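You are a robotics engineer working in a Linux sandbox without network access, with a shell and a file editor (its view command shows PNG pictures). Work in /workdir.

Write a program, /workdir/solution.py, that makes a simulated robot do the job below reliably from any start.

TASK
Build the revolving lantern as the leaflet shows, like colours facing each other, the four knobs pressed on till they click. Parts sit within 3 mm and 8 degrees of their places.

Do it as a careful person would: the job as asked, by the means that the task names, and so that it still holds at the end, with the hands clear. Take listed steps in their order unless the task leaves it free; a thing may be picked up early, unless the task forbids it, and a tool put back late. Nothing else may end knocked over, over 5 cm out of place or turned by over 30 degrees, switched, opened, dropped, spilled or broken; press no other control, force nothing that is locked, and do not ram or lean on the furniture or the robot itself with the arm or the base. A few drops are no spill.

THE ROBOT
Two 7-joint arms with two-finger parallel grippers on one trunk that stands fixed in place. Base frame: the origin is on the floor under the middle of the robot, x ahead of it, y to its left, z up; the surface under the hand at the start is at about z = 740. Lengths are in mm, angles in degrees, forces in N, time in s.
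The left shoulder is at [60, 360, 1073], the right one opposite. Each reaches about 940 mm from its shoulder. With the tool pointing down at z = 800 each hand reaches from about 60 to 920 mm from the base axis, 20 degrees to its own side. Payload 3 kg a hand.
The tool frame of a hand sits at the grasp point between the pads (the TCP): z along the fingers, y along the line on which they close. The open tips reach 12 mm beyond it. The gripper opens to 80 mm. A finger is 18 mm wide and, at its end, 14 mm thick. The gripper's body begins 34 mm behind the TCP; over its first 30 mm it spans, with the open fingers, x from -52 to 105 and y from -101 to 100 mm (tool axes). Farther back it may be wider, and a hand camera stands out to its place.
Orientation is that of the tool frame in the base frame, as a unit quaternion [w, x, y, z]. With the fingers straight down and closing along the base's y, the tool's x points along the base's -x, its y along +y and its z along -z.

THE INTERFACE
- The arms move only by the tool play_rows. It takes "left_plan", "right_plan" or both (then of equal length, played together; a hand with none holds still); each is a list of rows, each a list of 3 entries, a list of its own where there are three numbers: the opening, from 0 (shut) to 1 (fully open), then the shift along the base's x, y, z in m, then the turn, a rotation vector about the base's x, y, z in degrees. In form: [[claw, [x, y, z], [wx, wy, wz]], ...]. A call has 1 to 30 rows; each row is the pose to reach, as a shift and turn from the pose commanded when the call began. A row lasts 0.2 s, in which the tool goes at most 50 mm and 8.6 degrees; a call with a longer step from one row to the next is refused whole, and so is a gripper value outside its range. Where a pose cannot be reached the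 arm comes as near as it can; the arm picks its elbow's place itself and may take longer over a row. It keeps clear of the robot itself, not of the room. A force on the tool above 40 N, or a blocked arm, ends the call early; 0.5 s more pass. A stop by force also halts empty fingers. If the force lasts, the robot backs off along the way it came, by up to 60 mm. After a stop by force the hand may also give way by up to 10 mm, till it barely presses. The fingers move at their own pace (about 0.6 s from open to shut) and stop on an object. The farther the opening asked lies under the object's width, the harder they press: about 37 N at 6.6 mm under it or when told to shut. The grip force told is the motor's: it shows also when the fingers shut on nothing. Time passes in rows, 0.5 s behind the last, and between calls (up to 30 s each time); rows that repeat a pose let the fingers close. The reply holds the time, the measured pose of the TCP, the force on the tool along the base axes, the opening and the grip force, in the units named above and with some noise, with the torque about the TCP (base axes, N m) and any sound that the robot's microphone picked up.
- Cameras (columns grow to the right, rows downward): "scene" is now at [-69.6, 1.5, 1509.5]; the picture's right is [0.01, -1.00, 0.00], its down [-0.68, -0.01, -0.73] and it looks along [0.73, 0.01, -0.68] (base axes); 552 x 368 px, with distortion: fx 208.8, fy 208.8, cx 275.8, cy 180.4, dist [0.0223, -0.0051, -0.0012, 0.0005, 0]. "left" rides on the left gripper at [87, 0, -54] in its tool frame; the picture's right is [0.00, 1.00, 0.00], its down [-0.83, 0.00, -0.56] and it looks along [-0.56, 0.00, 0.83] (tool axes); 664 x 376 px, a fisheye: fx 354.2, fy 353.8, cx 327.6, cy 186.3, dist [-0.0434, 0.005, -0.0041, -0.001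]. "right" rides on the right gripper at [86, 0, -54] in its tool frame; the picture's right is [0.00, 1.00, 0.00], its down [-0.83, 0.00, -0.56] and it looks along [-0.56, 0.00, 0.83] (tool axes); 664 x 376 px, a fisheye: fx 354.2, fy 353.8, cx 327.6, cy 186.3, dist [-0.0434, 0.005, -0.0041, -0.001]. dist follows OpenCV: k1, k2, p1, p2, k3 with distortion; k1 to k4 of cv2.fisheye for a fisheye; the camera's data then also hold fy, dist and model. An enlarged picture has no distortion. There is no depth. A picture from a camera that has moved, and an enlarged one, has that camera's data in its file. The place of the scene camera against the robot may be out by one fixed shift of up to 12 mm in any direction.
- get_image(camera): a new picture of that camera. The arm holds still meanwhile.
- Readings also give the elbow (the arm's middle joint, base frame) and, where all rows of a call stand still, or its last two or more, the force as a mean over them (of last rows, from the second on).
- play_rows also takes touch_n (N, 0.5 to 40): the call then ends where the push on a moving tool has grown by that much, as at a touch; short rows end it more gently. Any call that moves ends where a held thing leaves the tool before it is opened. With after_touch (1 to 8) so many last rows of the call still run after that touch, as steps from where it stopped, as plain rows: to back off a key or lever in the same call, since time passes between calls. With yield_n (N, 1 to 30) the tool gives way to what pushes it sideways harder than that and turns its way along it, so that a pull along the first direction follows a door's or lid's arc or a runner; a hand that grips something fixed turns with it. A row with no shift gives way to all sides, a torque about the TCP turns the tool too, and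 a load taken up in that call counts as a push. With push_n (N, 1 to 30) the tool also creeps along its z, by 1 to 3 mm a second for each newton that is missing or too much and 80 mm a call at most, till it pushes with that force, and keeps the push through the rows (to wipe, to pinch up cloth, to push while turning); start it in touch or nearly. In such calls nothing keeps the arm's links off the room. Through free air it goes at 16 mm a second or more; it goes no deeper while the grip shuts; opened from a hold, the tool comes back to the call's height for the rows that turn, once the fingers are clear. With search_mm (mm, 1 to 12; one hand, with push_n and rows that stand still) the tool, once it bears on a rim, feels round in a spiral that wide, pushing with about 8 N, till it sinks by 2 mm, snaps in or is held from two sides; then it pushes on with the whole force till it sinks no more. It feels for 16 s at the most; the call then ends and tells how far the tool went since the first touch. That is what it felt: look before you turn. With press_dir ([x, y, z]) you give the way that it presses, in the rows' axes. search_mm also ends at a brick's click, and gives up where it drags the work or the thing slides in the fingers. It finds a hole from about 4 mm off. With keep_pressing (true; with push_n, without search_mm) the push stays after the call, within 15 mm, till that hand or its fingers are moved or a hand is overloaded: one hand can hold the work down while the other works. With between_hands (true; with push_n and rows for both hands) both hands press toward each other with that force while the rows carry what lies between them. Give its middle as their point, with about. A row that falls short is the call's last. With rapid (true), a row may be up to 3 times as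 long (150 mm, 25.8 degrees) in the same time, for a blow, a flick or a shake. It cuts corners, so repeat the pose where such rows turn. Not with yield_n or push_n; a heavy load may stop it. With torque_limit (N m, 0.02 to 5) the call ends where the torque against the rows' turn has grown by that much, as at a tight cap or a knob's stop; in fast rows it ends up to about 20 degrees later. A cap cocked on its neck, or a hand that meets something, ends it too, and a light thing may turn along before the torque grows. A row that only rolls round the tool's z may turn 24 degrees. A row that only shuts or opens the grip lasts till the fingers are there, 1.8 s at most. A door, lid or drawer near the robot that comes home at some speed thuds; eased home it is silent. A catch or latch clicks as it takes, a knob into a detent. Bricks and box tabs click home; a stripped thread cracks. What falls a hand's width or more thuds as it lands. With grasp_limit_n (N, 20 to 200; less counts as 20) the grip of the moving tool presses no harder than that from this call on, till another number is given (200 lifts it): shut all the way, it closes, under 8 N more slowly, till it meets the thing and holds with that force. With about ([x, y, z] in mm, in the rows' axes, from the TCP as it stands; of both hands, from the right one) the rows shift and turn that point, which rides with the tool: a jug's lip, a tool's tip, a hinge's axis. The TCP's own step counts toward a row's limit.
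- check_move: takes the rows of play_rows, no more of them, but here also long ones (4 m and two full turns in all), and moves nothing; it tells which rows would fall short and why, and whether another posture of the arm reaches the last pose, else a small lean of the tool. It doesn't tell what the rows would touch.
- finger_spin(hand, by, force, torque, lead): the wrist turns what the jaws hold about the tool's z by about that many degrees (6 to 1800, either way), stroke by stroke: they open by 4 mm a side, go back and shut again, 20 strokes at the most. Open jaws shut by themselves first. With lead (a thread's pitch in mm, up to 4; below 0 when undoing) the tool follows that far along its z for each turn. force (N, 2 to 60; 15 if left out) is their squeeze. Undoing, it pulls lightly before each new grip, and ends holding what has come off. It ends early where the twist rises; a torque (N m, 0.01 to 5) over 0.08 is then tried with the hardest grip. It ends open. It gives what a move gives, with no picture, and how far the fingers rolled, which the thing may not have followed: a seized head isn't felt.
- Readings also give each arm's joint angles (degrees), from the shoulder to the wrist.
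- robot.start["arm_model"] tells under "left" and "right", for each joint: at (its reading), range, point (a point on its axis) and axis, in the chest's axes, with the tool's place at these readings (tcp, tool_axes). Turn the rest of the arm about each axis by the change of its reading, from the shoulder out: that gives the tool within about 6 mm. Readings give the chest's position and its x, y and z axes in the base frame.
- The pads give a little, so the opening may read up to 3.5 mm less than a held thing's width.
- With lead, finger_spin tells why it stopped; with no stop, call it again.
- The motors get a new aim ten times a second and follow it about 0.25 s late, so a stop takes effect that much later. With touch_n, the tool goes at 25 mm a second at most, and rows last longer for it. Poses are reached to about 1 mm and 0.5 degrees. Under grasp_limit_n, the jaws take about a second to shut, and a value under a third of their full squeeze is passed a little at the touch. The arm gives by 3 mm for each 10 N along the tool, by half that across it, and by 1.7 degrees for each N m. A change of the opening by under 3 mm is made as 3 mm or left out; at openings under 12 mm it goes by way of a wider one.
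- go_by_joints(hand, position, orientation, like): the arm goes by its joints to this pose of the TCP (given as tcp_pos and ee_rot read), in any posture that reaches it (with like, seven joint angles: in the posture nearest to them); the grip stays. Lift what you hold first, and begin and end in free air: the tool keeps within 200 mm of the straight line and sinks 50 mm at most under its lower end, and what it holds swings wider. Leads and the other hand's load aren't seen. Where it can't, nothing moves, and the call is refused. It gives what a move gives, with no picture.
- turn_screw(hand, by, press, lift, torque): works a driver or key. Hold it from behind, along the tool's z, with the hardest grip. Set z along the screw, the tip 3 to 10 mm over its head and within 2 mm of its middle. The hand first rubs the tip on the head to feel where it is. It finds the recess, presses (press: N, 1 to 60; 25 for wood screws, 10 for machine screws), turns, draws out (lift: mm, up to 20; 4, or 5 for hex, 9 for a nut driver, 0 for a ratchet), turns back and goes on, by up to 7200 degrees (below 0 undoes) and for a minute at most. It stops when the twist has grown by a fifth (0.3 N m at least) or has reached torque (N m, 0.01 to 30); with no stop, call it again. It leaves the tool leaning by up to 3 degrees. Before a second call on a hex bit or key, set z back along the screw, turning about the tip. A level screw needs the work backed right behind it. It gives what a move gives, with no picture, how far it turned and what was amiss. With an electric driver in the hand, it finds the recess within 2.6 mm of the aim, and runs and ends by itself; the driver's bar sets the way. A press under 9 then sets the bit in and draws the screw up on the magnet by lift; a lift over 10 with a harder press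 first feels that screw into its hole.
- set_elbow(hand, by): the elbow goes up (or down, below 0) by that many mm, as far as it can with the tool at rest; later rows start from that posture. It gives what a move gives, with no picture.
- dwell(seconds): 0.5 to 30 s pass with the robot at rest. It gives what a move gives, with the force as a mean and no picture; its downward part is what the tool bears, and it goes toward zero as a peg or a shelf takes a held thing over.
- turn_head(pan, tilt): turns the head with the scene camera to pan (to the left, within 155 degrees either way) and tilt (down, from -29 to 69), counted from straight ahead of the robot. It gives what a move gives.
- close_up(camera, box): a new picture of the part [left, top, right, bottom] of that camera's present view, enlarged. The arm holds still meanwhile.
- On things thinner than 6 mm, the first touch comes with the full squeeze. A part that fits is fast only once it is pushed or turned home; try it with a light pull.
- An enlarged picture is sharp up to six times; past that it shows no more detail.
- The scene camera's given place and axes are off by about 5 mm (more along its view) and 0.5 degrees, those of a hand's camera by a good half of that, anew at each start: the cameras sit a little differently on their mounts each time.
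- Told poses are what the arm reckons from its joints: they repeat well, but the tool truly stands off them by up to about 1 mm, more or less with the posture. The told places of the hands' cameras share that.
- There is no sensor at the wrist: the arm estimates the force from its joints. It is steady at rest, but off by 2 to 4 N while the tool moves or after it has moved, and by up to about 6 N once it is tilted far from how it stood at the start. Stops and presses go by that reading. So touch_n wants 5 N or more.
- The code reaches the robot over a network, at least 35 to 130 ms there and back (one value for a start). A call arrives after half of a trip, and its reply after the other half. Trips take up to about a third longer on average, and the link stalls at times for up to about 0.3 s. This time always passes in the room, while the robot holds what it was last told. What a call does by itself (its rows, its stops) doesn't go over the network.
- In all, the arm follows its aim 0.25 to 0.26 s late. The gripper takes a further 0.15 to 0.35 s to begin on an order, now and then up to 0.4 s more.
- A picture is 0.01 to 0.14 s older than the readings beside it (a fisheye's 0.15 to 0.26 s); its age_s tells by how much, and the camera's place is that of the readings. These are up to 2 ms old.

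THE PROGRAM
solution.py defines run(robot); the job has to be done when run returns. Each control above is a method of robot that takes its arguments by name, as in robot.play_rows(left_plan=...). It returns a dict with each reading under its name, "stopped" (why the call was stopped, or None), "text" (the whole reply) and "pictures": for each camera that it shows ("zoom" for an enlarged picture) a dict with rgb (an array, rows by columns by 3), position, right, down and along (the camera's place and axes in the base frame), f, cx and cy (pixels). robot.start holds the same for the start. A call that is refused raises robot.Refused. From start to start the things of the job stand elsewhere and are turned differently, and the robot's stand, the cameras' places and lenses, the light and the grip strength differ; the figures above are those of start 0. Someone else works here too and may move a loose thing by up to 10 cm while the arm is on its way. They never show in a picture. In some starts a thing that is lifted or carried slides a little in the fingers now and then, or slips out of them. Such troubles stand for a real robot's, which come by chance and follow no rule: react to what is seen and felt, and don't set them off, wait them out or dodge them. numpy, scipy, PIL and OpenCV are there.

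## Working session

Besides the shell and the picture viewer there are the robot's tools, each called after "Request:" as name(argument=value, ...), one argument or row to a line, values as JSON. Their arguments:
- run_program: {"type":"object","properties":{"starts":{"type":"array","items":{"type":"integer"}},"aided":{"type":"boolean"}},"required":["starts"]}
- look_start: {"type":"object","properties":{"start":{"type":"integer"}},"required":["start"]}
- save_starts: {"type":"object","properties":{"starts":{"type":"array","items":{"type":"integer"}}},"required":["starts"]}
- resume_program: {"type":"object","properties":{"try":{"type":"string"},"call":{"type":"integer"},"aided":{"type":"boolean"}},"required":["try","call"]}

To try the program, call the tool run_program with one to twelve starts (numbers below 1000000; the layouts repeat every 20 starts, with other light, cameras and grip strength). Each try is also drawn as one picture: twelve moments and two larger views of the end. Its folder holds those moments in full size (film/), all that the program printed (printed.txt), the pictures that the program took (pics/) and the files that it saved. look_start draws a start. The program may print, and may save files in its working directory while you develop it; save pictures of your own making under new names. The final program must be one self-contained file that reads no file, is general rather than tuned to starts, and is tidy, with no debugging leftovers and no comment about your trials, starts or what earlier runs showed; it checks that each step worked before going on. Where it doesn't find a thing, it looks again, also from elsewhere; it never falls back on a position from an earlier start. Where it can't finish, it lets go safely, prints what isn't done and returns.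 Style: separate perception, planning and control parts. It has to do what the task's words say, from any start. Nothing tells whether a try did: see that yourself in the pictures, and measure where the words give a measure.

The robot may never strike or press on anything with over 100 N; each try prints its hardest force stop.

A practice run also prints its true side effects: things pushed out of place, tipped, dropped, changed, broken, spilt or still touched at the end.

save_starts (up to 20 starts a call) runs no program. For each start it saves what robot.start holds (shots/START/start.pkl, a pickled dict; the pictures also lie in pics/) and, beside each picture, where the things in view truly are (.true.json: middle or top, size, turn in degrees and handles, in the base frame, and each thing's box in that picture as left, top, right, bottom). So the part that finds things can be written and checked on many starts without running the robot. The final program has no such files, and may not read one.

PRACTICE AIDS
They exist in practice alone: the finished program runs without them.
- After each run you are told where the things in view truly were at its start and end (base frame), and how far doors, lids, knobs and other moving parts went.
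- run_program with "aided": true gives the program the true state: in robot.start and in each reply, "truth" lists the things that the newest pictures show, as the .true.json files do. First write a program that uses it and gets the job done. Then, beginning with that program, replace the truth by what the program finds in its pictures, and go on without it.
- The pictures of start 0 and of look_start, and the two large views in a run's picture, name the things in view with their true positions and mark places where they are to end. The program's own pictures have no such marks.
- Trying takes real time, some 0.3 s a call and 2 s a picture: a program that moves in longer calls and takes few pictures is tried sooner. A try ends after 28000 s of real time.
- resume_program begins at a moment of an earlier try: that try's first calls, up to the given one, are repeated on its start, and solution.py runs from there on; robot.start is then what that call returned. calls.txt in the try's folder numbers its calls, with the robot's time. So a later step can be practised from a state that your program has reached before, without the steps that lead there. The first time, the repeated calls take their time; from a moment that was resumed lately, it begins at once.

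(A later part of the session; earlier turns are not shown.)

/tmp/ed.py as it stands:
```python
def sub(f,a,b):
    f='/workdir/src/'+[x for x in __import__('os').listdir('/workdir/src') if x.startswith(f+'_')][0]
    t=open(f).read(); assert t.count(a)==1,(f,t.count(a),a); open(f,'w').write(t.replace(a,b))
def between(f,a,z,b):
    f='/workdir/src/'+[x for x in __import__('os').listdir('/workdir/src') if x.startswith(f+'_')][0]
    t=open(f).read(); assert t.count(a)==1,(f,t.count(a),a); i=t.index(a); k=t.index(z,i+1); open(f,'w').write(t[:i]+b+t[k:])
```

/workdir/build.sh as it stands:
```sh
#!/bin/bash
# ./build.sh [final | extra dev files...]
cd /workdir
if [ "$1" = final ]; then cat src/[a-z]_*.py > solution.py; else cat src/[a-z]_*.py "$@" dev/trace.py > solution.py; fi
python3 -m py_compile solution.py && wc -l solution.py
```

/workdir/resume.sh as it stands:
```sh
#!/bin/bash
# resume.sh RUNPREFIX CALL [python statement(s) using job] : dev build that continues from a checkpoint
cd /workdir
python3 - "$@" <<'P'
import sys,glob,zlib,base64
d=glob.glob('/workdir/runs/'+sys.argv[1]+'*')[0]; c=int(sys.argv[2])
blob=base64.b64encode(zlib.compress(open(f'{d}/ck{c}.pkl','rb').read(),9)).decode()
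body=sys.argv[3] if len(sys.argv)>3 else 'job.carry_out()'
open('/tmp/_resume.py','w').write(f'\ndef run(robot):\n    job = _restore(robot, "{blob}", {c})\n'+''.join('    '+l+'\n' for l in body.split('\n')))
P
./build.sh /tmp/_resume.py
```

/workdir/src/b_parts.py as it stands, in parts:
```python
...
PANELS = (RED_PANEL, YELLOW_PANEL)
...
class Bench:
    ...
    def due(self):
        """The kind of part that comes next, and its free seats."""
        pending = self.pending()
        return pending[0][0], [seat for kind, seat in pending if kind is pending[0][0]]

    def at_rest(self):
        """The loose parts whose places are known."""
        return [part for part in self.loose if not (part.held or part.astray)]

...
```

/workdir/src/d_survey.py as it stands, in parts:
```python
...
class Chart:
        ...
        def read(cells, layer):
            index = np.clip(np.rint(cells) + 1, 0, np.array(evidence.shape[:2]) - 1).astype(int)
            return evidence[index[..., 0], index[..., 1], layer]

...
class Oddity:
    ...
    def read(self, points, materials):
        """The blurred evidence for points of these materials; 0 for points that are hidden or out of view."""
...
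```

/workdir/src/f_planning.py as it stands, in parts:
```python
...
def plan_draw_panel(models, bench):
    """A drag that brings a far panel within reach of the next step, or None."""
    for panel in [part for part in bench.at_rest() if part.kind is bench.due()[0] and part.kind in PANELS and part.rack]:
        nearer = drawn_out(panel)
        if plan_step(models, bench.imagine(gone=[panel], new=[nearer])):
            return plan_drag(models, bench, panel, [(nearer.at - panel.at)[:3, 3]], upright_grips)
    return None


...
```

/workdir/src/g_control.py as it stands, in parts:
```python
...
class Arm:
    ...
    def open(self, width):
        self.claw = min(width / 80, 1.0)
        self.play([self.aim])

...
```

```bash
cd /workdir; cat src/h_scout.py; cat dev/trace.py; cat sb
```

```text
# =============================================================================
# Control: taking the cameras about, so that the belief about the bench stays true
# =============================================================================

PARKS = {"left": pose((430, 540, 1080), axes=tool_axes(0)), "right": pose((430, -520, 1080), axes=tool_axes(0))}
WATCH_HEADINGS = {"left": -55.0, "right": 55.0}
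SEARCH_SPOTS = [np.array((x, y, TABLE_Z)) for y in (0, 250, -250, 500, -480) for x in (630, 870)]


class Scout:
    def __init__(self, robot, arms, bench):
        self.arms, self.bench = arms, bench
        self.head = HeadCamera(robot)

    def other(self, arm):
        return next(other for other in self.arms if other is not arm)

    def relief(self, without=None):
        return Relief(self.bench.bodies(without))

    def look(self, arm, *bodies):
        view = arm.camera.view(arm.tool, np.concatenate([moved(at, mesh.corners) for mesh, at in bodies]))
        view.blinds = arm.blinds(own=True) + self.other(arm).blinds(own=False)
        return view

    def park(self, *arms):
        for arm in arms or self.arms:
            if distance(arm.tool, PARKS[arm.side]) > 10:
                arm.withdraw(self.relief())
                arm.travel(self.relief(), PARKS[arm.side], rest=0)

    def free_view(self, arm, target, options):
        """The tool pose for the first free one of these (reach, heading, pitch) round the target, or None."""
        tools = [viewpoint(arm.camera.mount, target, *option) for option in options]
        return first_free(arm.model, self.relief(), tools)

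    def go_to(self, arm, tool):
        if distance(tool, arm.tool) > 25 or angle_between(tool, arm.tool) > 5:
            arm.withdraw(self.relief())
            arm.claw = 1.0
            arm.travel(self.relief(), tool)

    def go_to_view(self, arm, target, options):
        tool = self.free_view(arm, target, options)
        if tool is not None:
            self.go_to(arm, tool)
        return tool is not None

    def keep_watch(self, arm, clear_of=None):
        """Posts an idle hand where its camera overlooks the lantern cornerwise, if that is out of the way."""
        base, wanted = self.bench.base.at, WATCH_HEADINGS[arm.side]
        off_corner = wrapped(wanted - yaw_of(base) - 45, 90)
        options = [(reach, heading, pitch, 58 - pitch)
                   for heading in (wanted - off_corner + np.clip(off_corner, -13, 13), wanted)
                   for reach in (440, 400, 480) for pitch in (32, 24, 40)]
        tool = None if arm.part else self.free_view(arm, base[:3, 3] + 110 * UP, options)
        if tool is None or (clear_of is not None and np.linalg.norm((tool - clear_of)[:2, 3]) < 290):
            self.park(arm)
        else:
            self.go_to(arm, tool)

    def nearer_arm(self, spot):
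        return min(self.arms, key=lambda arm: np.linalg.norm(arm.model.shoulder - spot) + 1000 * bool(arm.part))

    # ---- the whole table --------------------------------------------------------

    def look_round(self):
        """Finds everything anew: from the head, and with a hand's camera what the head does not see."""
        bench = self.bench
        self.park()
        for thing in bench.on_table():
            thing.lost = True
        find_lost(self.head.views(), bench)
        for thing in bench.fixtures:
            if thing.at[:2, 3].any() and bench.laden(thing) is thing.kind.mesh:
                thing.lost = False
        last_seen = [thing.at[:3, 3] for thing in bench.missing() if thing.at[0, 3] > SEARCH_LOW[0]]
        for spot in last_seen + SEARCH_SPOTS:
            if bench.missing():
                self.search_about(self.nearer_arm(spot), spot)
        for part in bench.missing():
            part.astray = part in bench.loose
        if bench.missing():
            raise Setback("not found: " + ", ".join(thing.kind.name for thing in bench.missing()))

    def search_about(self, arm, spot):
        self.park(self.other(arm))
        bearing = arm.model.bearing(pose(spot))
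        if self.go_to_view(arm, spot, [(reach, bearing, pitch, 30) for pitch in (-10, 5, 20) for reach in (450, 400)]):
            view = arm.camera.view(arm.tool, spot[None], border=230)
            view.blinds = arm.blinds(own=True)
            find_lost([view], self.bench)

    def views_round(self, arm, spot, reach, border, part):
        """Pictures of a place from three sides, if possible from where nothing hides it."""
        bearing, relief, views = arm.model.bearing(pose(spot)), self.relief(without=part), []

        def hidden(option):
            eye = (viewpoint(arm.camera.mount, spot, *option) @ arm.camera.mount)[:3, 3]
            return relief.lift(spot + np.outer(np.arange(25, 250, 4.0), unit(eye - spot)), 1.5) > 0

        for swings, pitches in (((-60, -35, -85), (5, -10, 20)), ((0, 20, -20), (-15, -28, 0, 15)),
                                ((60, 35, 85), (5, -10, 20))):
            options = [(reach + more, bearing + swing, pitch, 30)
                       for more in (0, 50, 110) for swing in swings for pitch in pitches]
            if self.go_to_view(arm, spot, sorted(options, key=hidden)):
                views.append(arm.camera.view(arm.tool, spot[None], border))
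                views[-1].blinds = arm.blinds(own=True)
        return views

    def hunt(self, part):
        """Finds a stray part, however it lies: first from afar, then from close by."""
        mesh, last = part.kind.mesh, np.r_[part.at[:2, 3], TABLE_Z]
        for spot in [last] * int(last[0] > 400) + sorted(SEARCH_SPOTS, key=lambda spot: np.linalg.norm(spot - last)):
            arm = self.nearer_arm(spot)
            self.park(self.other(arm))
            views = self.views_round(arm, spot, 420, 200, part)
            at, merit = Hunt(views, self.bench, part).about(spot) if views else (None, 0)
            if merit > 0.5:
                part.at, part.astray = at, False
                close = self.views_round(arm, moved(at, mesh.centre), 210 + mesh.radius, 30 + mesh.radius, part)
                at, merit = Hunt(close or views, self.bench, part).near(at)
                if merit > 0.6:
                    self.bench.settle(part, at)
                    return
                part.astray = True
        raise Setback(f"the {part.kind.name} is not to be found")

    def calibrate(self):
        """Measures how the three cameras truly sit, by looking at the bare base."""
        for arm in self.arms:
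            self.calibrate_hand(arm)
            self.keep_watch(arm)
        self.track_lantern([self.look(arm, self.bench.base.body) for arm in self.arms])
        if not self.head.calibrate(self.bench.base.at):
            raise Setback("the head's camera does not see the base")

    def calibrate_hand(self, arm):
        base, views, fits = self.bench.base, [], []
        inward = 1 if arm.side == "right" else -1
        for reach, swing, pitch in ((400, 75, 0), (330, 20, 0), (400, -35, 0), (430, 20, 28)):
            bearing = arm.model.bearing(base.at)
            self.go_to_view(arm, base.at[:3, 3] + 45 * UP, [
                (reach + more, bearing + inward * swing * share, pitch + lean)
                for share in (1, 0.8, 0.5) for lean in (0, 12, 24) for more in (0, 50)])
            view = self.look(arm, base.body, (BASE.mesh, base.at @ pose(yaw=45)))
            if not views:
                found = Chart([view]).find(BASE.mesh, (*base.at[:2, 3] - 60, -90), (*base.at[:2, 3] + 60, 90))
                base.at = base.at if found is None else found
            views.append(view)
            fits.append(fit_pose([view], BASE.mesh, base.at, (5, 5, 4, 0.5, 0.5, 0.8), None, self.bench.surroundings()))
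            if fits[-1].support < 0.5:
                raise Setback("the base is not where it stood")
        found = arm.camera.calibrate(views, fits)
        if found is None:
            raise Setback("the views of the base do not agree")
        base.at = found

    def sort_panels(self, arm):
        """Looks at the panels' faces at a slant and tells the two red ones from the two yellow ones."""
        panels = [part for part in self.bench.loose if part.kind is PANEL]
        rack = panels[0].rack
        for swings in ((50, 40, -40), (-35, 25), (70, 30)):
            self.go_to_view(arm, rack.at[:3, 3] + 80 * UP, [(reach, yaw_of(rack.at) + swing, pitch) for swing in swings
                                                            for pitch in (5, 18) for reach in (330, 400)])
            view = self.look(arm, *[panel.body for panel in panels])
            for panel in panels:
                panel.at = fit_pose([view], PANEL.mesh, panel.at, (3, 3, 0.1, 2, 0.1, 1.5), frame=panel.at,
                                    others=self.bench.bodies(panel)).at
            shares, counts = np.array([redness(view, self.bench, panel) for panel in panels]).T
            order = np.argsort(shares)
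            if counts.min() >= 15 and shares[order[2]] - shares[order[1]] > 0.25:
                for rank, index in enumerate(order):
                    panels[index].kind = RED_PANEL if rank >= 2 else YELLOW_PANEL
                return
        raise Setback("the panels' colours could not be told")

    # ---- close measurements -----------------------------------------------------

    def track_lantern(self, views):
        """Updates where the lantern stands, and lays the views true to it."""
        believed = self.bench.base.at
        for spread in (2.0, 8.0):
            fit = fit_lantern(views, self.bench, (spread, spread, 0, 0, 0, spread / 2))
            self.bench.base.at = pose((*fit.at[:2, 3], TABLE_Z), yaw_of(fit.at))
            if max([anchor(view, self.bench) for view in views]) > 0.45:
                return
            self.bench.base.at = believed
        raise Setback("the lantern is not where it stood")

    def locate(self, arm, part):
        """Measures with the hand's own camera just where a loose part stands."""
        fit = fit_loose(self.look(arm, part.body), self.bench, part)
        if fit.support < 0.4:
            raise Setback(f"the {part.kind.name} is not where it stood")
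        part.at = fit.at

    def lantern_views(self, arm, body):
        """Pictures of the lantern and of one more body from both hands, laid true to the lantern."""
        lookers = [arm] if self.other(arm).part else [self.other(arm), arm]
        views = [self.look(looker, body, self.bench.base.body) for looker in lookers]
        self.track_lantern(views)
        return views

    def measure_hold(self, arm):
        """Measures how the part sits in the fingers above the lantern."""
        kind, held = arm.part.kind, arm.tool @ arm.hold
        views = self.lantern_views(arm, (kind.mesh, held))
        for view in views:
            view.blinds = [(mesh, at) for mesh, at in view.blinds if mesh is not kind.mesh]
        fit = fit_held(views, self.bench, kind, arm.tool, held)
        if fit.support < 0.45:
            raise Setback(f"the {kind.name} does not sit in the fingers as it should")
        arm.hold = inverse(arm.tool) @ fit.at

    def is_seated(self, arm, part):
        """Whether a built part is seen to sit where it should."""
        views = self.lantern_views(arm, (part.kind.mesh, self.bench.base.at @ part.at))
        at = self.bench.base.at @ part.at
        for play in (0.5, 1.5):
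            spread = play * np.array([1, 1, 1, 1, 1, 1 if part.kind.period else 0])
            fit = fit_pose(views, part.kind.mesh, at, spread, at, self.bench.bodies(part))
            if fit.support > 0.35 and sits_at(part.kind, fit.at, at, slack=3.0):
                if part.kind is TOP:
                    part.at = inverse(self.bench.base.at) @ fit.at
                return True
        return False


# ---- development trace (never part of the final program) ----
import time as _time, pickle as _pickle, traceback as _tb, os as _os
np.set_printoptions(precision=2, suppress=True, linewidth=220)
_S = {'depth': 0, 'n': 0, 'calls': 0, 'job': None, 'fit': 0}
_LOG = open('log.txt', 'w')
def _v(x, d=1): return '(' + ' '.join(('%.*f' % (d, y)).replace('-0.' + '0' * d, '0') for y in np.ravel(x)) + ')'
def log(*a): print(' ' * _S['depth'] + ' '.join(_v(x) if isinstance(x, np.ndarray) else str(x) for x in a if not (isinstance(x, str) and not x)), file=_LOG, flush=True)
def _p(at): return '[%.1f %.1f %.1f|%.1f t%.1f]' % (*at[:3, 3], yaw_of(at), min(tilt_of(at), 180 - tilt_of(at)))
def _short(x):
    if isinstance(x, Arm): return x.side
    if isinstance(x, Kind): return x.name
    if isinstance(x, Thing): return x.kind.name + _p(x.at)
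    if isinstance(x, Transfer):
        g = x.grip.stance.tool
        return '%s %s pitch %.0f g%s o%.0f ease %.2f/%.2f' % (x.side, _short(x.part), np.degrees(np.arctan2(-g[2, 0], -g[2, 2])), _v(inverse(x.grip.hold)[:3, 3], 0), x.grip.opening, x.grip.stance.ease, x.place.ease)
    if isinstance(x, Drag): return '%s %s %s o%.0f shift %s' % (x.side, _short(x.part), _p(x.grip.stance.tool), x.grip.opening, _v(x.shift))
    if isinstance(x, (np.floating, float)): return '%.0f' % x
    if isinstance(x, np.ndarray) and x.shape == (4, 4): return _p(x)
    if isinstance(x, (int, float, str)): return str(x)
    return ''
def _wrap(cls, name):
    f = getattr(cls, name)
    def g(self, *a, **k):
        log(name, *[_short(x) for x in a]); _S['depth'] += 1
        if cls is Job: _S['job'] = self
        try: return f(self, *a, **k)
        except Setback as e:
            if not getattr(e, 'told', 0): log('SETBACK', e); e.told = 1
            raise
        finally: _S['depth'] -= 1
    setattr(cls, name, g)
for _c in (Job, Scout):
  for _n, _f in list(vars(_c).items()):
    if callable(_f) and _n not in ('other', 'relief', 'look', 'go_to_view', 'choose', 'keep_watch', 'track_lantern', 'carry_out', 'next_step', 'base_is_at', 'lantern_views', 'park', 'locate', 'measure_hold', 'is_seated', 'holder', 'done', 'check', 'line_up', 'let_go', 'free_view', 'go_to', 'nearer_arm', 'free_models', 'unpressed', 'left_to_do', 'attempt', 'close_in', 'take_hold') and not _n.startswith('_') and not _f.__code__.co_flags & 0x20: _wrap(_c, _n)
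class _Pk(_pickle.Pickler):
    def persistent_id(s, o):
        if isinstance(o, _Robot): return 'robot'
        if isinstance(o, Kind): return next(k for k, v in globals().items() if v is o and k.isupper())
        if type(o).__name__ in ('Job', 'Arm', 'ArmModel', 'HandCamera', 'HeadCamera', 'Bench', 'Thing', 'Lookout', 'Watch') or type(o).__module__ == Job.__module__:
            first = id(o) not in s.seen; s.seen[id(o)] = o
            return (type(o).__name__, id(o), dict(vars(o)) if first else None)
class _Un(_pickle.Unpickler):
    def persistent_load(s, p):
        if p == 'robot': return s.robot
        if isinstance(p, str): return globals()[p]
        c = globals()[p[0]]; o = s.seen.setdefault(p[1], c.__new__(c))
        if p[2] is not None: vars(o).update(p[2])
        return o
def _checkpoint(job):
    with open('ck%d.pkl' % (_S['calls'] + _S.get('offset', 0)), 'wb') as f: p = _Pk(f); p.seen = {}; p.dump(job)
    log('== CK', _S['calls'] + _S.get('offset', 0), 'built', len(job.bench.built), 't%.0f' % _S.get('t', 0))
def _restore(robot, blob, offset):
    import io, base64, zlib
    u = _Un(io.BytesIO(zlib.decompress(base64.b64decode(blob)))); u.robot = robot; u.seen = {}
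    _S['offset'] = offset; open('offset', 'w').write(str(offset)); return u.load()
def _ck(name):
    f = getattr(Job, name)
    def g(self, *a, **k): _checkpoint(self); return f(self, *a, **k)
    setattr(Job, name, g)
_ck('next_step')
_fit_pose = fit_pose
def fit_pose(views, mesh, guess, spread, frame=None, others=()):
    f = _fit_pose(views, mesh, guess, spread, frame, others)
    import sys
    who = sys._getframe(1).f_code.co_name
    if who in ('<listcomp>', 'find', '_judge') and sys._getframe(2).f_code.co_name != 'fit_loose' or not guess[:3, 3].any(): return f
    name = next((k.name for k in globals().values() if isinstance(k, Kind) and k.mesh is mesh), 'lantern')
    _S['fit'] += 1
    log('F%d' % _S['fit'], name, [getattr(v, 'n', 0) for v in views], 'sup %.2f' % f.support, 'd', offset_between(guess, f.at), _p(f.at), '|| sd', _v(np.sqrt(np.diag(f.covariance)), 2))
    def enc(m): return next((k for k, v in globals().items() if isinstance(v, Kind) and v.mesh is m), None) or ('HAND' if m is HAND else list(m.pieces))
    _pickle.dump(dict(views=[dict(n=v.n, camera=v.camera, gains=v.gains, blinds=[(enc(m), a) for m, a in v.blinds]) for v in views], mesh=enc(mesh), guess=guess, spread=spread, frame=frame, others=[(enc(m), a) for m, a in others], at=f.at), _S['fits'])
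    _S['fits'].flush()
    return f
_S['fits'] = open('fits.pkl', 'wb')
_near = Hunt.near
def _near2(self, guess):
    at, merit = _near(self, guess)
    _S['fit'] += 1
    log('F%d' % _S['fit'], 'HUNT', self.kind.name, [v.n for v in self.views], 'merit %.2f' % merit, _p(at), 'z', _v(at[:3, 2], 2), 'mid', moved(at, self.kind.mesh.centre))
    def enc(m): return next((k for k, v in globals().items() if isinstance(v, Kind) and v.mesh is m), None) or ('HAND' if m is HAND else list(m.pieces))
    _pickle.dump(dict(views=[dict(n=v.n, camera=v.camera, gains=v.gains, blinds=[(enc(m), a) for m, a in v.blinds]) for v in self.views], mesh=enc(self.kind.mesh), guess=guess, spread=None, frame=None, others=[(enc(m), a) for m, a in self.bodies], at=at), _S['fits'])
    _S['fits'].flush()
    return at, merit
Hunt.near = _near2
_cu = Camera._close_ups
def _close_ups(self, boxes):
    V = _cu(self, boxes)
    for k, v in enumerate(V): v.n, v.gains = _S['calls'] - len(V) + 1 + k, self.gains
    return V
Camera._close_ups = _close_ups
class _Robot:
    def __init__(s, r): s._r = r; s.start = r.start; s.Refused = r.Refused
    def __getattr__(s, name):
        f = getattr(s._r, name)
        def g(**k):
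            _S['calls'] += 1
            r = f(**k)
            if name == 'close_up' and 'heard' in r['text']: log('HEARD', r['text'][-60:])
            if 'truth' in r: _S['truth'] = r['truth']
            _S['t'] = r.get('time_s', 0)
            for side in ('left', 'right'):
                if side + '_plan' in k or k.get('hand') == side:
                    rows = k.get(side + '_plan')
                    o = {a: b for a, b in k.items() if not a.endswith('_plan')}
                    log('#%d' % (_S['calls'] + _S.get('offset', 0)), side[0].upper(), *(('n%d' % len(rows), 'c%.2f' % rows[-1][0], np.array(rows[-1][1]) * 1000) if rows else (name,)), *['%s=%s' % (a[:5], b) for a, b in o.items() if not isinstance(b, list)], '>', np.array(r[side + '_tcp_pos']), 'w%.1f' % r[side + '_grip_width'], 'F' + _v(r[side + '_force'], 0), 'STOP' if r['stopped'] else '', *[l[-70:] for l in r['text'].split('\n') if l.startswith('heard')], '|| q' + _v(r[side + '_joint angles'], 0), 't%.0f' % r['time_s'])
                    if _S.get('verbose'): log('TEXT', repr([l for l in r['text'].split('\n') if not any(w in l for w in ('joint', 'elbow', 'chest', 'ee_rot', 'head', 'tcp', 'grip', 'left_', 'torque', 'time_s'))]), [x for x in r if x not in ('text','pictures')] if _S.pop('keys', 0) else '')
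                    if r['stopped'] and 'changed by' not in r['stopped']: log('WHY', r['stopped'][:130])
            return r
        return g
_run = run
def run(robot):
    t = _time.process_time(); w = _time.time()
    try: _run(_Robot(robot))
    except Exception as e: log(_tb.format_exc()); print('EXC', repr(e)[:150])
    log('cpu %.0f wall %.0f' % (_time.process_time() - t, _time.time() - w)); print('calls', _S['calls'], 'cpu %.0f wall %.0f' % (_time.process_time() - t, _time.time() - w))
#!/bin/bash
# sb RUN [lines before] [max setbacks] : context of the setbacks
f=$(ls -d /workdir/runs/$1* | head -1)/log.txt
sed 's/ *||.*//' $f | grep -v "lantern \[[0-9]*\] sup" | grep -m ${3:-3} -B${2:-5} SETBACK | cut -c1-125
```

```bash
cd /workdir
cat > /tmp/e1.py <<'E'
exec(open('/tmp/ed.py').read())
sub('f', '''    for panel in [part for part in bench.at_rest() if part.kind is bench.due()[0] and part.kind in PANELS and part.rack]:
''', '''    kind, _ = bench.due()
    for panel in [part for part in bench.at_rest() if part.kind is kind and kind in PANELS and part.rack]:
''')
E
python3 /tmp/e1.py; export OMP_NUM_THREADS=1; (timeout 1500 python3 dev/f5.py K "[3,7,18,27,30,32,34,36,38,40,47,50,51,54,55,61,63,77,86,90,91,93,94,95]" > /tmp/f5k.txt 2>&1 &) ; grep -n "CK" runs/024_start6/log.txt | tail -40 | head -20; ./resume.sh 024_start6 304; ls runs/024_start6 | head -50 | tr '\n' ' '
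```

```text
342:== CK 226 built 7 t0
363:    SETBACK the post slipped out of the left hand
364:== CK 238 built 7 t450
369:== CK 243 built 7 t0
382:== CK 256 built 7 t0
402:    SETBACK the post slipped out of the left hand
403:== CK 267 built 7 t523
409:== CK 273 built 7 t0
424:== CK 288 built 7 t0
427:  SETBACK the post cannot be stood on a free spot
428:== CK 288 built 7 t0
432:== CK 292 built 7 t0
444:== CK 304 built 7 t0
447:  SETBACK the post cannot be stood on a free spot
448:== CK 304 built 7 t0
452:== CK 308 built 7 t0
465:== CK 321 built 7 t0
468:  SETBACK the post cannot be stood on a free spot
469:== CK 321 built 7 t0
473:== CK 325 built 7 t0
2709 solution.py
calls.txt ck111.pkl ck135.pkl ck156.pkl ck178.pkl ck186.pkl ck192.pkl ck2.pkl ck205.pkl ck226.pkl ck238.pkl ck243.pkl ck256.pkl ck267.pkl ck273.pkl ck288.pkl ck292.pkl ck304.pkl ck308.pkl ck32.pkl ck321.pkl ck325.pkl ck338.pkl ck342.pkl ck354.pkl ck358.pkl ck36.pkl ck371.pkl ck375.pkl ck38.pkl ck388.pkl ck392.pkl ck405.pkl ck409.pkl ck6.pkl ck63.pkl ck87.pkl film film.png fits.pkl log.txt pics printed.txt solution.py 
```

Request:
resume_program(
  try="024_start6",
  call=304,
)

```text
start 6: the program ran to its end; ended at 1290 s after 380 calls; force stops 0; side effects: none; picture: runs/029_start6/film.png
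truly, at the start (base frame, mm): lantern base middle [721.0, 20.0, 824.0], turned -99.0 degrees; lantern post middle [846.0, 456.0, 814.0], turned -84.0 degrees; lantern panel middle [815.0, -183.0, 808.0], turned 19.0 degrees; lantern post middle [852.0, 402.0, 814.0], turned -84.0 degrees; lantern panel middle [832.0, -232.0, 808.0], turned 19.0 degrees; lantern post middle [857.0, 349.0, 814.0], turned -84.0 degrees; lantern panel middle [846.0, -274.0, 808.0], turned 19.0 degrees; lantern post middle [863.0, 295.0, 814.0], turned -84.0 degrees; lantern panel middle [863.0, -322.0, 808.0], turned 19.0 degrees; tea light middle [601.0, 255.0, 757.0], turned -101.0 degrees; tea light middle [640.0, 379.0, 757.0], turned -63.0 degrees; lantern spindle middle [869.0, 241.0, 798.0], turned -84.0 degrees; shadow wheel middle [745.0, 264.0, 771.0], turned -105.0 degrees; lantern top middle [632.0, -233.0, 762.0], turned -102.0 degrees; lantern knob middle [681.0, 155.0, 751.0], turned -76.0 degrees; lantern knob middle [603.0, 182.0, 751.0], turned -69.0 degrees
truly, at the end (base frame, mm): lantern base middle [721.0, 20.0, 824.0], turned -99.0 degrees; lantern post middle [667.0, 94.0, 824.0], turned -100.0 degrees; lantern panel middle [786.0, 9.0, 825.0], turned 81.0 degrees; lantern post middle [647.0, -34.0, 824.0], turned -100.0 degrees; lantern panel middle [732.0, 83.0, 825.0], turned -9.0 degrees; lantern post middle [775.0, -55.0, 824.0], turned -99.0 degrees; lantern panel middle [658.0, 30.0, 825.0], turned 81.0 degrees; lantern post middle [796.0, 74.0, 824.0], turned -98.0 degrees; lantern panel middle [711.0, -44.0, 825.0], turned -9.0 degrees; tea light middle [716.0, -15.0, 779.0], turned 160.0 degrees; tea light middle [727.0, 55.0, 779.0], turned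 19.0 degrees; shadow wheel middle [721.0, 20.0, 838.0], turned -40.0 degrees; lantern top middle [721.0, 20.0, 908.0], turned -99.0 degrees; lantern knob middle [795.0, 74.0, 907.0], turned 6.0 degrees; lantern knob middle [667.0, 94.0, 907.0], turned -63.0 degrees; lantern knob middle [647.0, -34.0, 907.0], turned -97.0 degrees
The lantern is built.
calls 380 cpu 82 wall 1163
```

```bash
cd /workdir; cat /tmp/f5k.txt | tail -30; sed 's/ *||.*//' runs/029_start6/log.txt | grep -v "lantern \[[0-9]*\] sup" | cut -c1-150 | head -90; grep -c SETBACK runs/029_start6/log.txt; ./resume.sh 024_start15 278
```

```text
K {'stand': (0, '0s'), 'rescue': (13, '17s'), 'drag': (0, '0s'), 'NONE': (11, '3s')}
   7:4/196(667,119,-73) 27:2/80(672,-97,-89) 30:6/112(723,129,-140) 34:5/64(675,134,3) 40:4/214(609,153,-111) 51:7/113(614,28,-77) 55:2/130(667,124,177) 63:4/86(610,60,72) 91:1/199(587,-25,-59) 94:7/83(559,34,-46) 95:1/116(746,72,148)
== CK 304 built 7 t0
look_round
 #305 L n17 c1.00 (-312.3 454.1 152.4) > (429.9 540.1 1080.0) w79.6 F(1 0 0)
 #306 L set_elbow hand=left by=300 > (430.0 539.4 1079.7) w79.6 F(1 1 0)
== CK 308 built 7 t0
hunt post[853.1 128.1 750.0|178.1 t90.0]
 views_round left 420 200 post[853.1 128.1 750.0|178.1 t90.0]
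  #309 L n17 c1.00 (388.6 -266.5 -42.8) > (818.5 273.6 1037.1) w79.6 F(-1 1 0)
  #311 L n12 c1.00 (-83.2 -110.1 11.9) > (735.2 163.9 1049.3) w79.6 F(0 0 0)
  #313 L n9 c1.00 (-24.0 -82.6 -12.0) > (711.8 80.8 1037.0) w79.6 F(0 -0 0)
  #314 L set_elbow hand=left by=300 > (711.9 81.2 1037.0) w79.6 F(-0 0 -0)
 F1 HUNT post [6, 8, 11] merit 1.35 [729.6 131.9 750.4|-83.7 t90.0] z (1.00 -0.03 0.00) mid (791.5 129.8 750.4)
 views_round left 274 94 post[729.6 131.9 750.4|-83.7 t90.0]
  #316 L n17 c1.00 (66.7 113.1 -109.5) > (778.4 193.6 927.4) w79.6 F(-0 1 0)
  #318 L n12 c1.00 (-33.9 -48.3 5.1) > (743.8 145.6 932.3) w79.6 F(0 2 0)
  #320 L n12 c1.00 (-1.4 -59.4 -4.9) > (742.9 86.2 928.0) w79.6 F(-0 0 0)
 F2 HUNT post [13, 15, 17] merit 1.47 [729.2 131.9 750.6|165.4 t90.0] z (1.00 -0.03 0) mid (791.2 129.9 750.6)
== CK 321 built 7 t0
#322 L n15 c1.00 (-170.4 150.0 150.0) > (572.0 235.3 1077.2) w79.6 F(-0 0 -1)
#323 L n3 c1.00 (-5.8 5.4 5.3) > (566.9 241.4 1082.9) w79.6 F(0 1 0)
#324 L set_elbow hand=left by=300 > (567.0 241.3 1082.8) w79.6 F(0 1 0)
#325 L go_by_joints hand=left > (566.7 241.1 1082.2) w79.6 F(0 -0 -1)
#326 R n13 c1.00 (114.0 335.3 2.5) > (543.8 -184.7 1082.2) w80.1 F(-0 -1 0)
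F3 lantern [23, 24] sup 0.80 d (-0.3 0.3 0 0.0 0.0 0.1) [720.6 19.7 740.0|-8.8 t0.0]
F6 shadow wheel [23, 24] sup 0.90 d (0.1 0.2 -0.3 0.3 -0.2 0) [720.7 19.9 807.2|66.2 t0.4]
== CK 328 built 7 t0
add_part
 set_aside post[853.2 127.8 750.0|178.1 t90.0]
  drag left post[853.2 127.8 750.0|178.1 t90.0] [791.1 127.0 779.7|88.1 t26.0] o0 shift (-70.6 132.3 0.0)
   #329 L n11 c0.00 (227.1 -34.6 -151.7) > (793.9 207.0 930.8) w0.0 F(-0 0 0)
   F7 post [26] sup 1.00 d (0.3 0.6 0.7 0 0.0 0.1) [853.4 128.4 750.7|-92.5 t90.0]
   F8 post [26] sup 1.00 d (0.3 0.6 0.7 0 0.0 0.1) [853.4 128.4 750.7|-92.1 t90.0]
   #331 L n6 c0.00 (-2.4 -79.2 0.0) > (790.9 127.4 930.9) w0.0 F(0 0 0)
   #332 L n7 c0.00 (0.0 0.0 -133.6) touch=7.0 > (791.4 127.7 797.8) w0.0 F(0 1 0)
   F9 post [29] sup 0.98 d (0 0.4 1.1 0 0.0 0) [853.4 128.9 751.1|-103.9 t90.0]
   F10 post [29] sup 0.98 d (0 0.4 1.1 0 0.0 0) [853.4 128.9 751.1|-104.1 t90.0]
   #334 L n3 c0.00 (0.0 0.5 0.0) > (791.3 127.8 797.5) w0.0 F(0 1 0)
   #335 L n1 c0.00 (0.0 0.0 -17.7) touch=7.0 > (791.4 127.8 780.1) w0.0 F(-1 0 0)
   #336 L n2 c0.00 (0.0 0.0 0.0) grasp=200.0 > (791.4 127.8 780.2) w0.0 F(-1 1 0)
   #337 L n7 c0.00 (0.0 0.0 -10.0) touch=7.0 > (792.0 128.4 774.1) w0.0 F(-1 1 6)
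   #338 L n27 c0.00 (-70.6 132.3 0.0) push_=6.0 > (721.7 259.9 773.1) w0.0 F(0 -1 6)
   #339 L n10 c0.00 (0.0 0.0 157.2) > (720.6 260.7 927.3) w0.0 F(-0 0 -0)
== CK 339 built 7 t686
hunt post[782.8 261.2 750.0|-103.9 t90.0]
 #340 R n11 c1.00 (-113.8 -335.2 -2.4) > (429.8 -520.4 1079.9) w80.1 F(-0 -1 -0)
 views_round left 420 200 post[782.8 261.2 750.0|-103.9 t90.0]
  #341 L n8 c1.00 (6.4 139.2 109.9) > (727.2 399.9 1036.8) w79.7 F(0 2 0)
  #343 L n13 c1.00 (17.4 -132.6 33.3) > (744.0 267.1 1070.2) w79.7 F(0 1 1)
  #345 L n13 c1.00 (-53.7 -123.7 -33.2) > (690.7 143.3 1036.8) w79.7 F(1 1 0)
 F11 HUNT post [38, 40, 42] merit 1.47 [660.4 262.0 749.9|-87.4 t90.0] z (1.00 -0.03 0.00) mid (722.4 260.0 749.9)
 views_round left 274 94 post[660.4 262.0 749.9|-87.4 t90.0]
  #347 L n15 c1.00 (7.0 143.2 -88.6) > (697.7 286.4 948.4) w79.7 F(0 1 0)
  #348 L n6 c1.00 (1.6 34.7 -21.4) > (699.4 321.5 927.0) w79.7 F(0 0 1)
  #350 L n13 c1.00 (22.3 -60.4 11.7) > (721.7 260.5 938.9) w79.7 F(0 1 -0)
  #352 L n13 c1.00 (-40.7 -51.5 -11.7) > (681.3 209.5 927.1) w79.7 F(1 1 1)
  #353 L set_elbow hand=left by=300 > (681.1 209.5 926.8) w79.7 F(1 2 0)
 F12 HUNT post [45, 47, 50] merit 1.49 [660.2 262.1 749.7|-51.4 t90.0] z (1.00 -0.03 0.00) mid (722.1 260.0 749.7)
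== CK 354 built 7 t0
#355 L n15 c1.00 (-104.1 29.3 141.2) > (576.7 238.2 1068.2) w79.7 F(1 0 0)
#356 L n4 c1.00 (-10.7 3.2 14.6) > (566.3 241.8 1083.1) w79.7 F(0 0 0)
#357 L set_elbow hand=left by=300 > (566.3 241.8 1083.0) w79.7 F(-0 0 0)
#358 L go_by_joints hand=left > (566.2 242.1 1083.3) w79.7 F(-1 -0 0)
#359 R n13 c1.00 (113.9 335.3 2.5) > (543.8 -184.6 1082.1) w80.1 F(0 -1 -0)
F13 lantern [56, 57] sup 0.86 d (-0.1 -0.1 0 0.0 0.0 0) [720.5 19.6 740.0|-8.8 t0.0]
F16 shadow wheel [56, 57] sup 0.89 d (0.1 0.2 -0.3 0.4 -0.2 0) [720.5 19.8 807.2|66.2 t0.4]
== CK 361 built 7 t0
add_part
 set_aside post[660.2 262.1 750.0|-1.9 t90.0]
  carry left post[660.2 262.1 750.0|-1.9 t90.0] pitch 28 g(-7 -0 100) o32 ease 1.00/0.96
   pick left post[660.2 262.1 750.0|-1.9 t90.0] pitch 28 g(-7 -0 100) o32 ease 1.00/0.96
    #362 L n11 c0.40 (70.0 21.0 -152.0) > (635.8 262.7 930.9) w32.3 F(1 1 1)
    F17 post [59] sup 0.93 d (-0.4 0.0 0.6 0 0 0.0) [659.7 262.1 750.6|-69.0 t90.0]
    F18 post [59] sup 0.93 d (-0.4 0.0 0.6 0 0 0.0) [659.7 262.1 750.6|-70.2 t90.0]
    #364 L n5 c0.40 (47.7 -1.5 0.0) > (683.6 260.9 930.7) w32.3 F(1 0 -0)
    #365 L n7 c0.40 (0.0 0.0 -133.6) touch=7.0 > (683.8 260.9 797.2) w32.3 F(1 1 1)
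    F19 post [62] sup 0.88 d (0.0 0.2 0.5 0 0 0.0) [659.7 262.3 750.5|-20.0 t90.0]
    F20 post [62] sup 0.88 d (0.0 0.2 0.5 0 0 0.0) [659.7 262.3 750.5|-20.0 t90.0]
    #367 L n3 c0.40 (0.0 0.4 0.0) > (683.9 261.0 797.3) w32.3 F(1 1 1)
    #368 L n3 c0.40 (0.0 0.0 -40.4) touch=7.0 > (683.8 261.7 757.4) w32.3 F(2 -0 1)
    #369 L n2 c0.00 (0.0 0.0 0.0) grasp=200.0 > (683.9 261.8 757.3) w20.1 F(2 0 1)
    #370 L n4 c0.00 (0.0 0.0 30.0) > (683.6 261.7 786.7) w18.5 F(1 1 0)
   put_down left [660.0 260.0 740.0|-90.0 t0.0]
    #371 L n16 c0.00 (-18.4 4.1 96.4) > (665.7 265.8 883.4) w18.5 F(-0 0 -0)
    #372 L n7 c0.00 (-5.5 1.2 -9.8) > (660.5 267.2 873.7) w18.5 F(-1 -0 -0)
    #373 L n3 c0.00 (-0.1 -0.1 0.0) > (660.5 267.2 873.8) w18.5 F(-1 -1 -0)
    #374 L n12 c0.00 (0.0 0.0 -38.7) touch=7.0 > (660.7 266.6 840.5) w18.5 F(-1 0 -1) STOP
    #375 L n1 c0.40 (0.0 0.0 0.0) > (659.7 266.5 840.3) w31.6 F(-1 0 -2)
    #376 L n7 c0.40 (0.0 0.0 71.3) > (659.8 266.6 911.2) w31.6 F(-1 -1 -1)
== CK 376 built 7 t761
hunt post[660.0 260.0 740.0|-90.0 t0.0]
0
2709 solution.py
```

View /workdir/runs/029_start6/film.png

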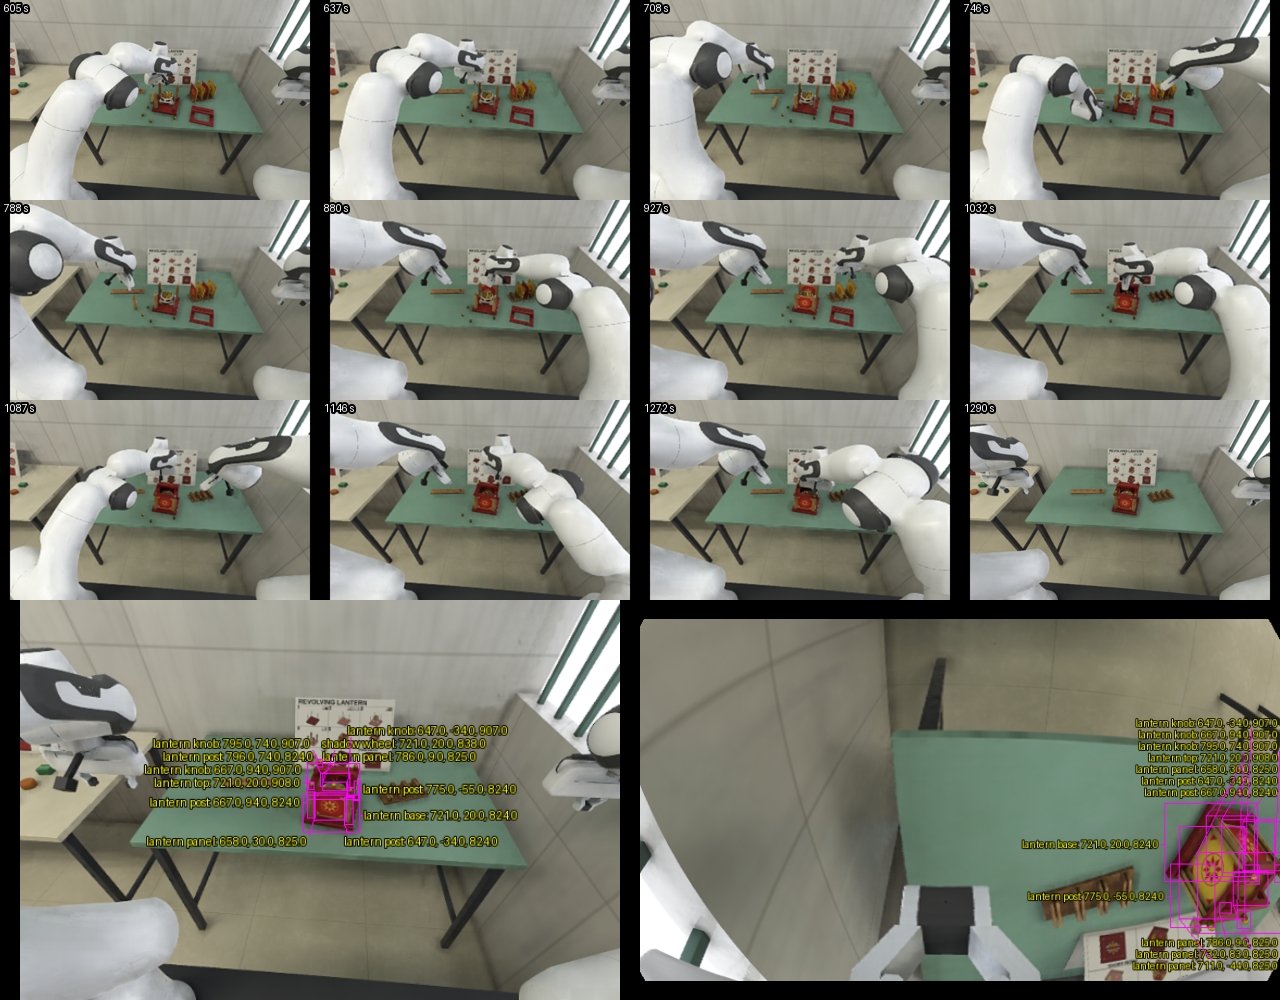

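Request:
resume_program(
  try="024_start15",
  call=278,
)

```text
start 15: the program ran to its end; ended at 998 s after 262 calls; force stops 1, the hardest at 40 N; side effects: none; picture: runs/030_start15/film.png
truly, at the start (base frame, mm): lantern base middle [715.0, 47.0, 824.0], turned -87.0 degrees; lantern post middle [842.0, 415.0, 814.0], turned -95.0 degrees; lantern panel middle [909.0, -174.0, 808.0], turned -32.0 degrees; lantern post middle [838.0, 361.0, 814.0], turned -95.0 degrees; lantern panel middle [882.0, -218.0, 808.0], turned -32.0 degrees; lantern post middle [833.0, 307.0, 814.0], turned -95.0 degrees; lantern panel middle [858.0, -256.0, 808.0], turned -32.0 degrees; lantern post middle [828.0, 253.0, 814.0], turned -95.0 degrees; lantern panel middle [831.0, -300.0, 808.0], turned -32.0 degrees; tea light middle [610.0, 238.0, 757.0], turned -57.0 degrees; tea light middle [644.0, 339.0, 757.0], turned -91.0 degrees; lantern spindle middle [824.0, 199.0, 798.0], turned -95.0 degrees; shadow wheel middle [732.0, 210.0, 771.0], turned -90.0 degrees; lantern top middle [652.0, -198.0, 762.0], turned -82.0 degrees; lantern knob middle [572.0, 157.0, 751.0], turned -123.0 degrees; lantern knob middle [579.0, 97.0, 751.0], turned -68.0 degrees
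truly, at the end (base frame, mm): lantern base middle [716.0, 21.0, 824.0], turned -88.0 degrees; lantern post middle [654.0, -46.0, 824.0], turned -88.0 degrees; lantern panel middle [651.0, 20.0, 825.0], turned 92.0 degrees; lantern post middle [649.0, 84.0, 824.0], turned -88.0 degrees; lantern panel middle [714.0, 86.0, 825.0], turned 2.0 degrees; lantern post middle [784.0, -42.0, 824.0], turned -179.0 degrees; lantern panel middle [782.0, 24.0, 825.0], turned 93.0 degrees; lantern post middle [779.0, 88.0, 824.0], turned -178.0 degrees; lantern panel middle [718.0, -44.0, 825.0], turned 2.0 degrees; tea light middle [717.0, -14.0, 779.0], turned -145.0 degrees; tea light middle [715.0, 56.0, 779.0], turned 2.0 degrees; lantern spindle middle [716.0, 21.0, 808.0], turned -133.0 degrees; shadow wheel middle [716.0, 21.0, 838.0], turned -88.0 degrees; lantern top middle [717.0, 21.0, 908.0], turned 92.0 degrees; lantern knob middle [654.0, -47.0, 907.0], turned -120.0 degrees; lantern knob middle [779.0, 89.0, 907.0], turned -35.0 degrees
The lantern is built.
calls 262 cpu 46 wall 772
```

```bash
cd /workdir; sed 's/ *||.*//' runs/030_start15/log.txt | grep -v "lantern \[[0-9]*\] sup" | cut -c1-150 | head -50; grep -c SETBACK runs/030_start15/log.txt; grep -n "WHY" runs/030_start15/log.txt; ./build.sh
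```

```text
== CK 278 built 9 t0
look_round
== CK 280 built 9 t0
draw_base_near
== CK 280 built 9 t0
add_part
 drag right red panel[911.4 -175.2 750.0|-32.4 t1.9] [882.8 -152.9 855.9|149.2 t42.1] o16 shift (-24.0 14.9 0.0)
  #281 L n13 c1.00 (132.0 -296.6 2.5) > (562.2 243.3 1082.5) w79.9 F(1 -2 1)
  #282 R n17 c0.20 (342.6 343.5 -124.0) > (772.1 -176.7 955.8) w16.5 F(1 -2 3)
  #283 R set_elbow hand=right by=300 > (772.0 -176.6 955.9) w16.5 F(1 -2 2)
  F1 red panel [6] sup 0.91 d (-0.1 -0.7 0.9 0.1 -0.2 0.5) [911.3 -175.9 750.9|-32.0 t1.7]
  F2 red panel [6] sup 0.92 d (-0.2 -0.7 0.9 0.1 -0.2 0.5) [911.2 -175.9 750.9|-32.0 t1.7]
  #285 R n8 c0.20 (109.9 22.5 0.0) > (882.2 -153.5 956.4) w16.5 F(2 -2 2)
  #286 R n6 c0.20 (0.0 0.0 -100.2) touch=7.0 > (882.4 -154.1 855.8) w16.5 F(2 -1 5)
  #287 R n2 c0.00 (0.0 0.0 0.0) grasp=200.0 > (882.3 -154.1 855.7) w3.3 F(2 -2 5)
  #288 R n7 c0.00 (-24.0 14.9 0.0) > (858.2 -139.2 855.7) w3.3 F(3 -2 2)
  #289 R n1 c0.20 (0.0 0.0 0.0) > (858.2 -139.2 855.8) w16.5 F(3 -2 2)
  #290 R n8 c0.20 (0.0 0.0 100.5) > (857.8 -139.5 956.3) w16.5 F(0 -3 0)
== CK 290 built 9 t566
add_part
 pick right red panel[887.3 -161.0 750.0|-32.0 t1.7] pitch 25 g(-20 0 106) o16 ease 0.51/0.31
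  #291 R n6 c0.20 (-54.4 -58.0 2.8) > (803.9 -196.8 958.9) w16.5 F(0 0 2)
  #292 R set_elbow hand=right by=300 > (804.0 -196.8 959.3) w16.5 F(0 -0 2)
  F3 red panel [15] sup 0.91 d (-1.2 1.3 0.5 -0.6 0.5 -0.1) [886.1 -159.6 750.5|-32.1 t2.4]
  F4 red panel [15] sup 0.91 d (-1.3 1.3 0.5 -0.6 0.5 -0.1) [886.0 -159.6 750.5|-32.1 t2.4]
  #294 R n7 c0.20 (67.6 51.9 0.0) > (871.3 -145.2 959.1) w16.5 F(0 -1 0)
  #295 R n6 c0.20 (0.0 0.0 -103.2) touch=7.0 > (871.3 -145.3 856.0) w16.5 F(1 -0 3)
  #296 R n2 c0.00 (0.0 0.0 0.0) grasp=200.0 > (871.4 -145.4 855.9) w3.3 F(1 -1 3)
  #297 R n6 c0.00 (0.9 1.4 40.0) > (871.8 -144.1 896.8) w3.3 F(0 -1 -0)
 go_on_with right
  insert right [-65.0 0.0 27.0|90.0 t0.0]
   #298 R n17 c0.00 (-165.5 108.4 152.0) > (706.3 -35.8 1048.4) w3.3 F(2 -1 -0)
   #299 R set_elbow hand=right by=300 > (706.4 -35.1 1047.9) w3.3 F(1 -0 -1)
   #300 R n7 c0.00 (-52.4 34.4 -6.2) > (654.3 -1.5 1041.5) w3.3 F(1 -1 0)
   #301 R set_elbow hand=right by=300 > (654.4 -1.7 1041.7) w3.3 F(0 -2 -1)
   F5 lantern [24, 25] sup 0.79 d (-1.3 0.3 0.0 0 0 -0.1) [717.0 21.8 740.0|2.2 t0.0]
   F8 red panel [24, 25] sup 0.89 d (1.1 -2.3 0.5 0.1 0.1 -0.3) [654.9 15.8 936.2|91.8 t0.1]
   #304 R n3 c0.00 (-2.7 3.0 0.0) > (651.7 2.2 1041.6) w3.3 F(2 -2 -2)
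   #305 R n2 c0.00 (0.0 0.0 -27.0) touch=7.0 > (651.8 2.1 1014.6) w3.3 F(1 -1 1)
   F9 lantern [28, 29] sup 0.75 d (0.1 -0.4 0.0 0 0 0) [717.2 21.4 740.0|2.2 t0.0]
   F12 red panel [28, 29] sup 0.91 d (0.3 -0.5 -0.3 -0.1 -0.2 0.0) [652.1 19.3 908.9|92.3 t0.1]
   feel_in right [-65.0 0.0 27.0|90.0 t0.0]
    #308 R n4 c0.00 (0.1 -0.2 0.0) > (651.8 2.0 1014.7) w3.3 F(1 -1 1)
    #309 R n7 c0.00 (0.0 0.0 -27.9) touch=7.0 > (651.5 1.4 986.2) w3.3 F(2 -2 -1)
    F13 lantern [32, 33] sup 0.71 d (0.2 -0.4 0.0 0.0 0 0.2) [717.4 21.0 740.0|2.4 t0.0]
    F16 red panel [32, 33] sup 0.98 d (0 1.0 0.4 0.4 0.1 0.2) [651.8 19.3 880.9|92.5 t0.3]
    #312 R n16 c0.00 (0.0 0.0 -119.4) touch=7.0 > (652.1 1.5 873.0) w3.3 F(-0 -1 0) STOP
  #313 R n1 c0.20 (0.0 0.0 0.0) > (652.1 1.5 873.0) w16.5 F(-0 -1 0)
  #314 R n5 c0.20 (0.0 0.0 36.9) > (651.9 1.7 909.5) w16.5 F(1 -1 -2)
  F17 lantern [37, 38] sup 0.79 d (0 0.3 0.0 0 0 -0.2) [717.4 21.3 740.0|2.3 t0.0]
0
2705 solution.py
```

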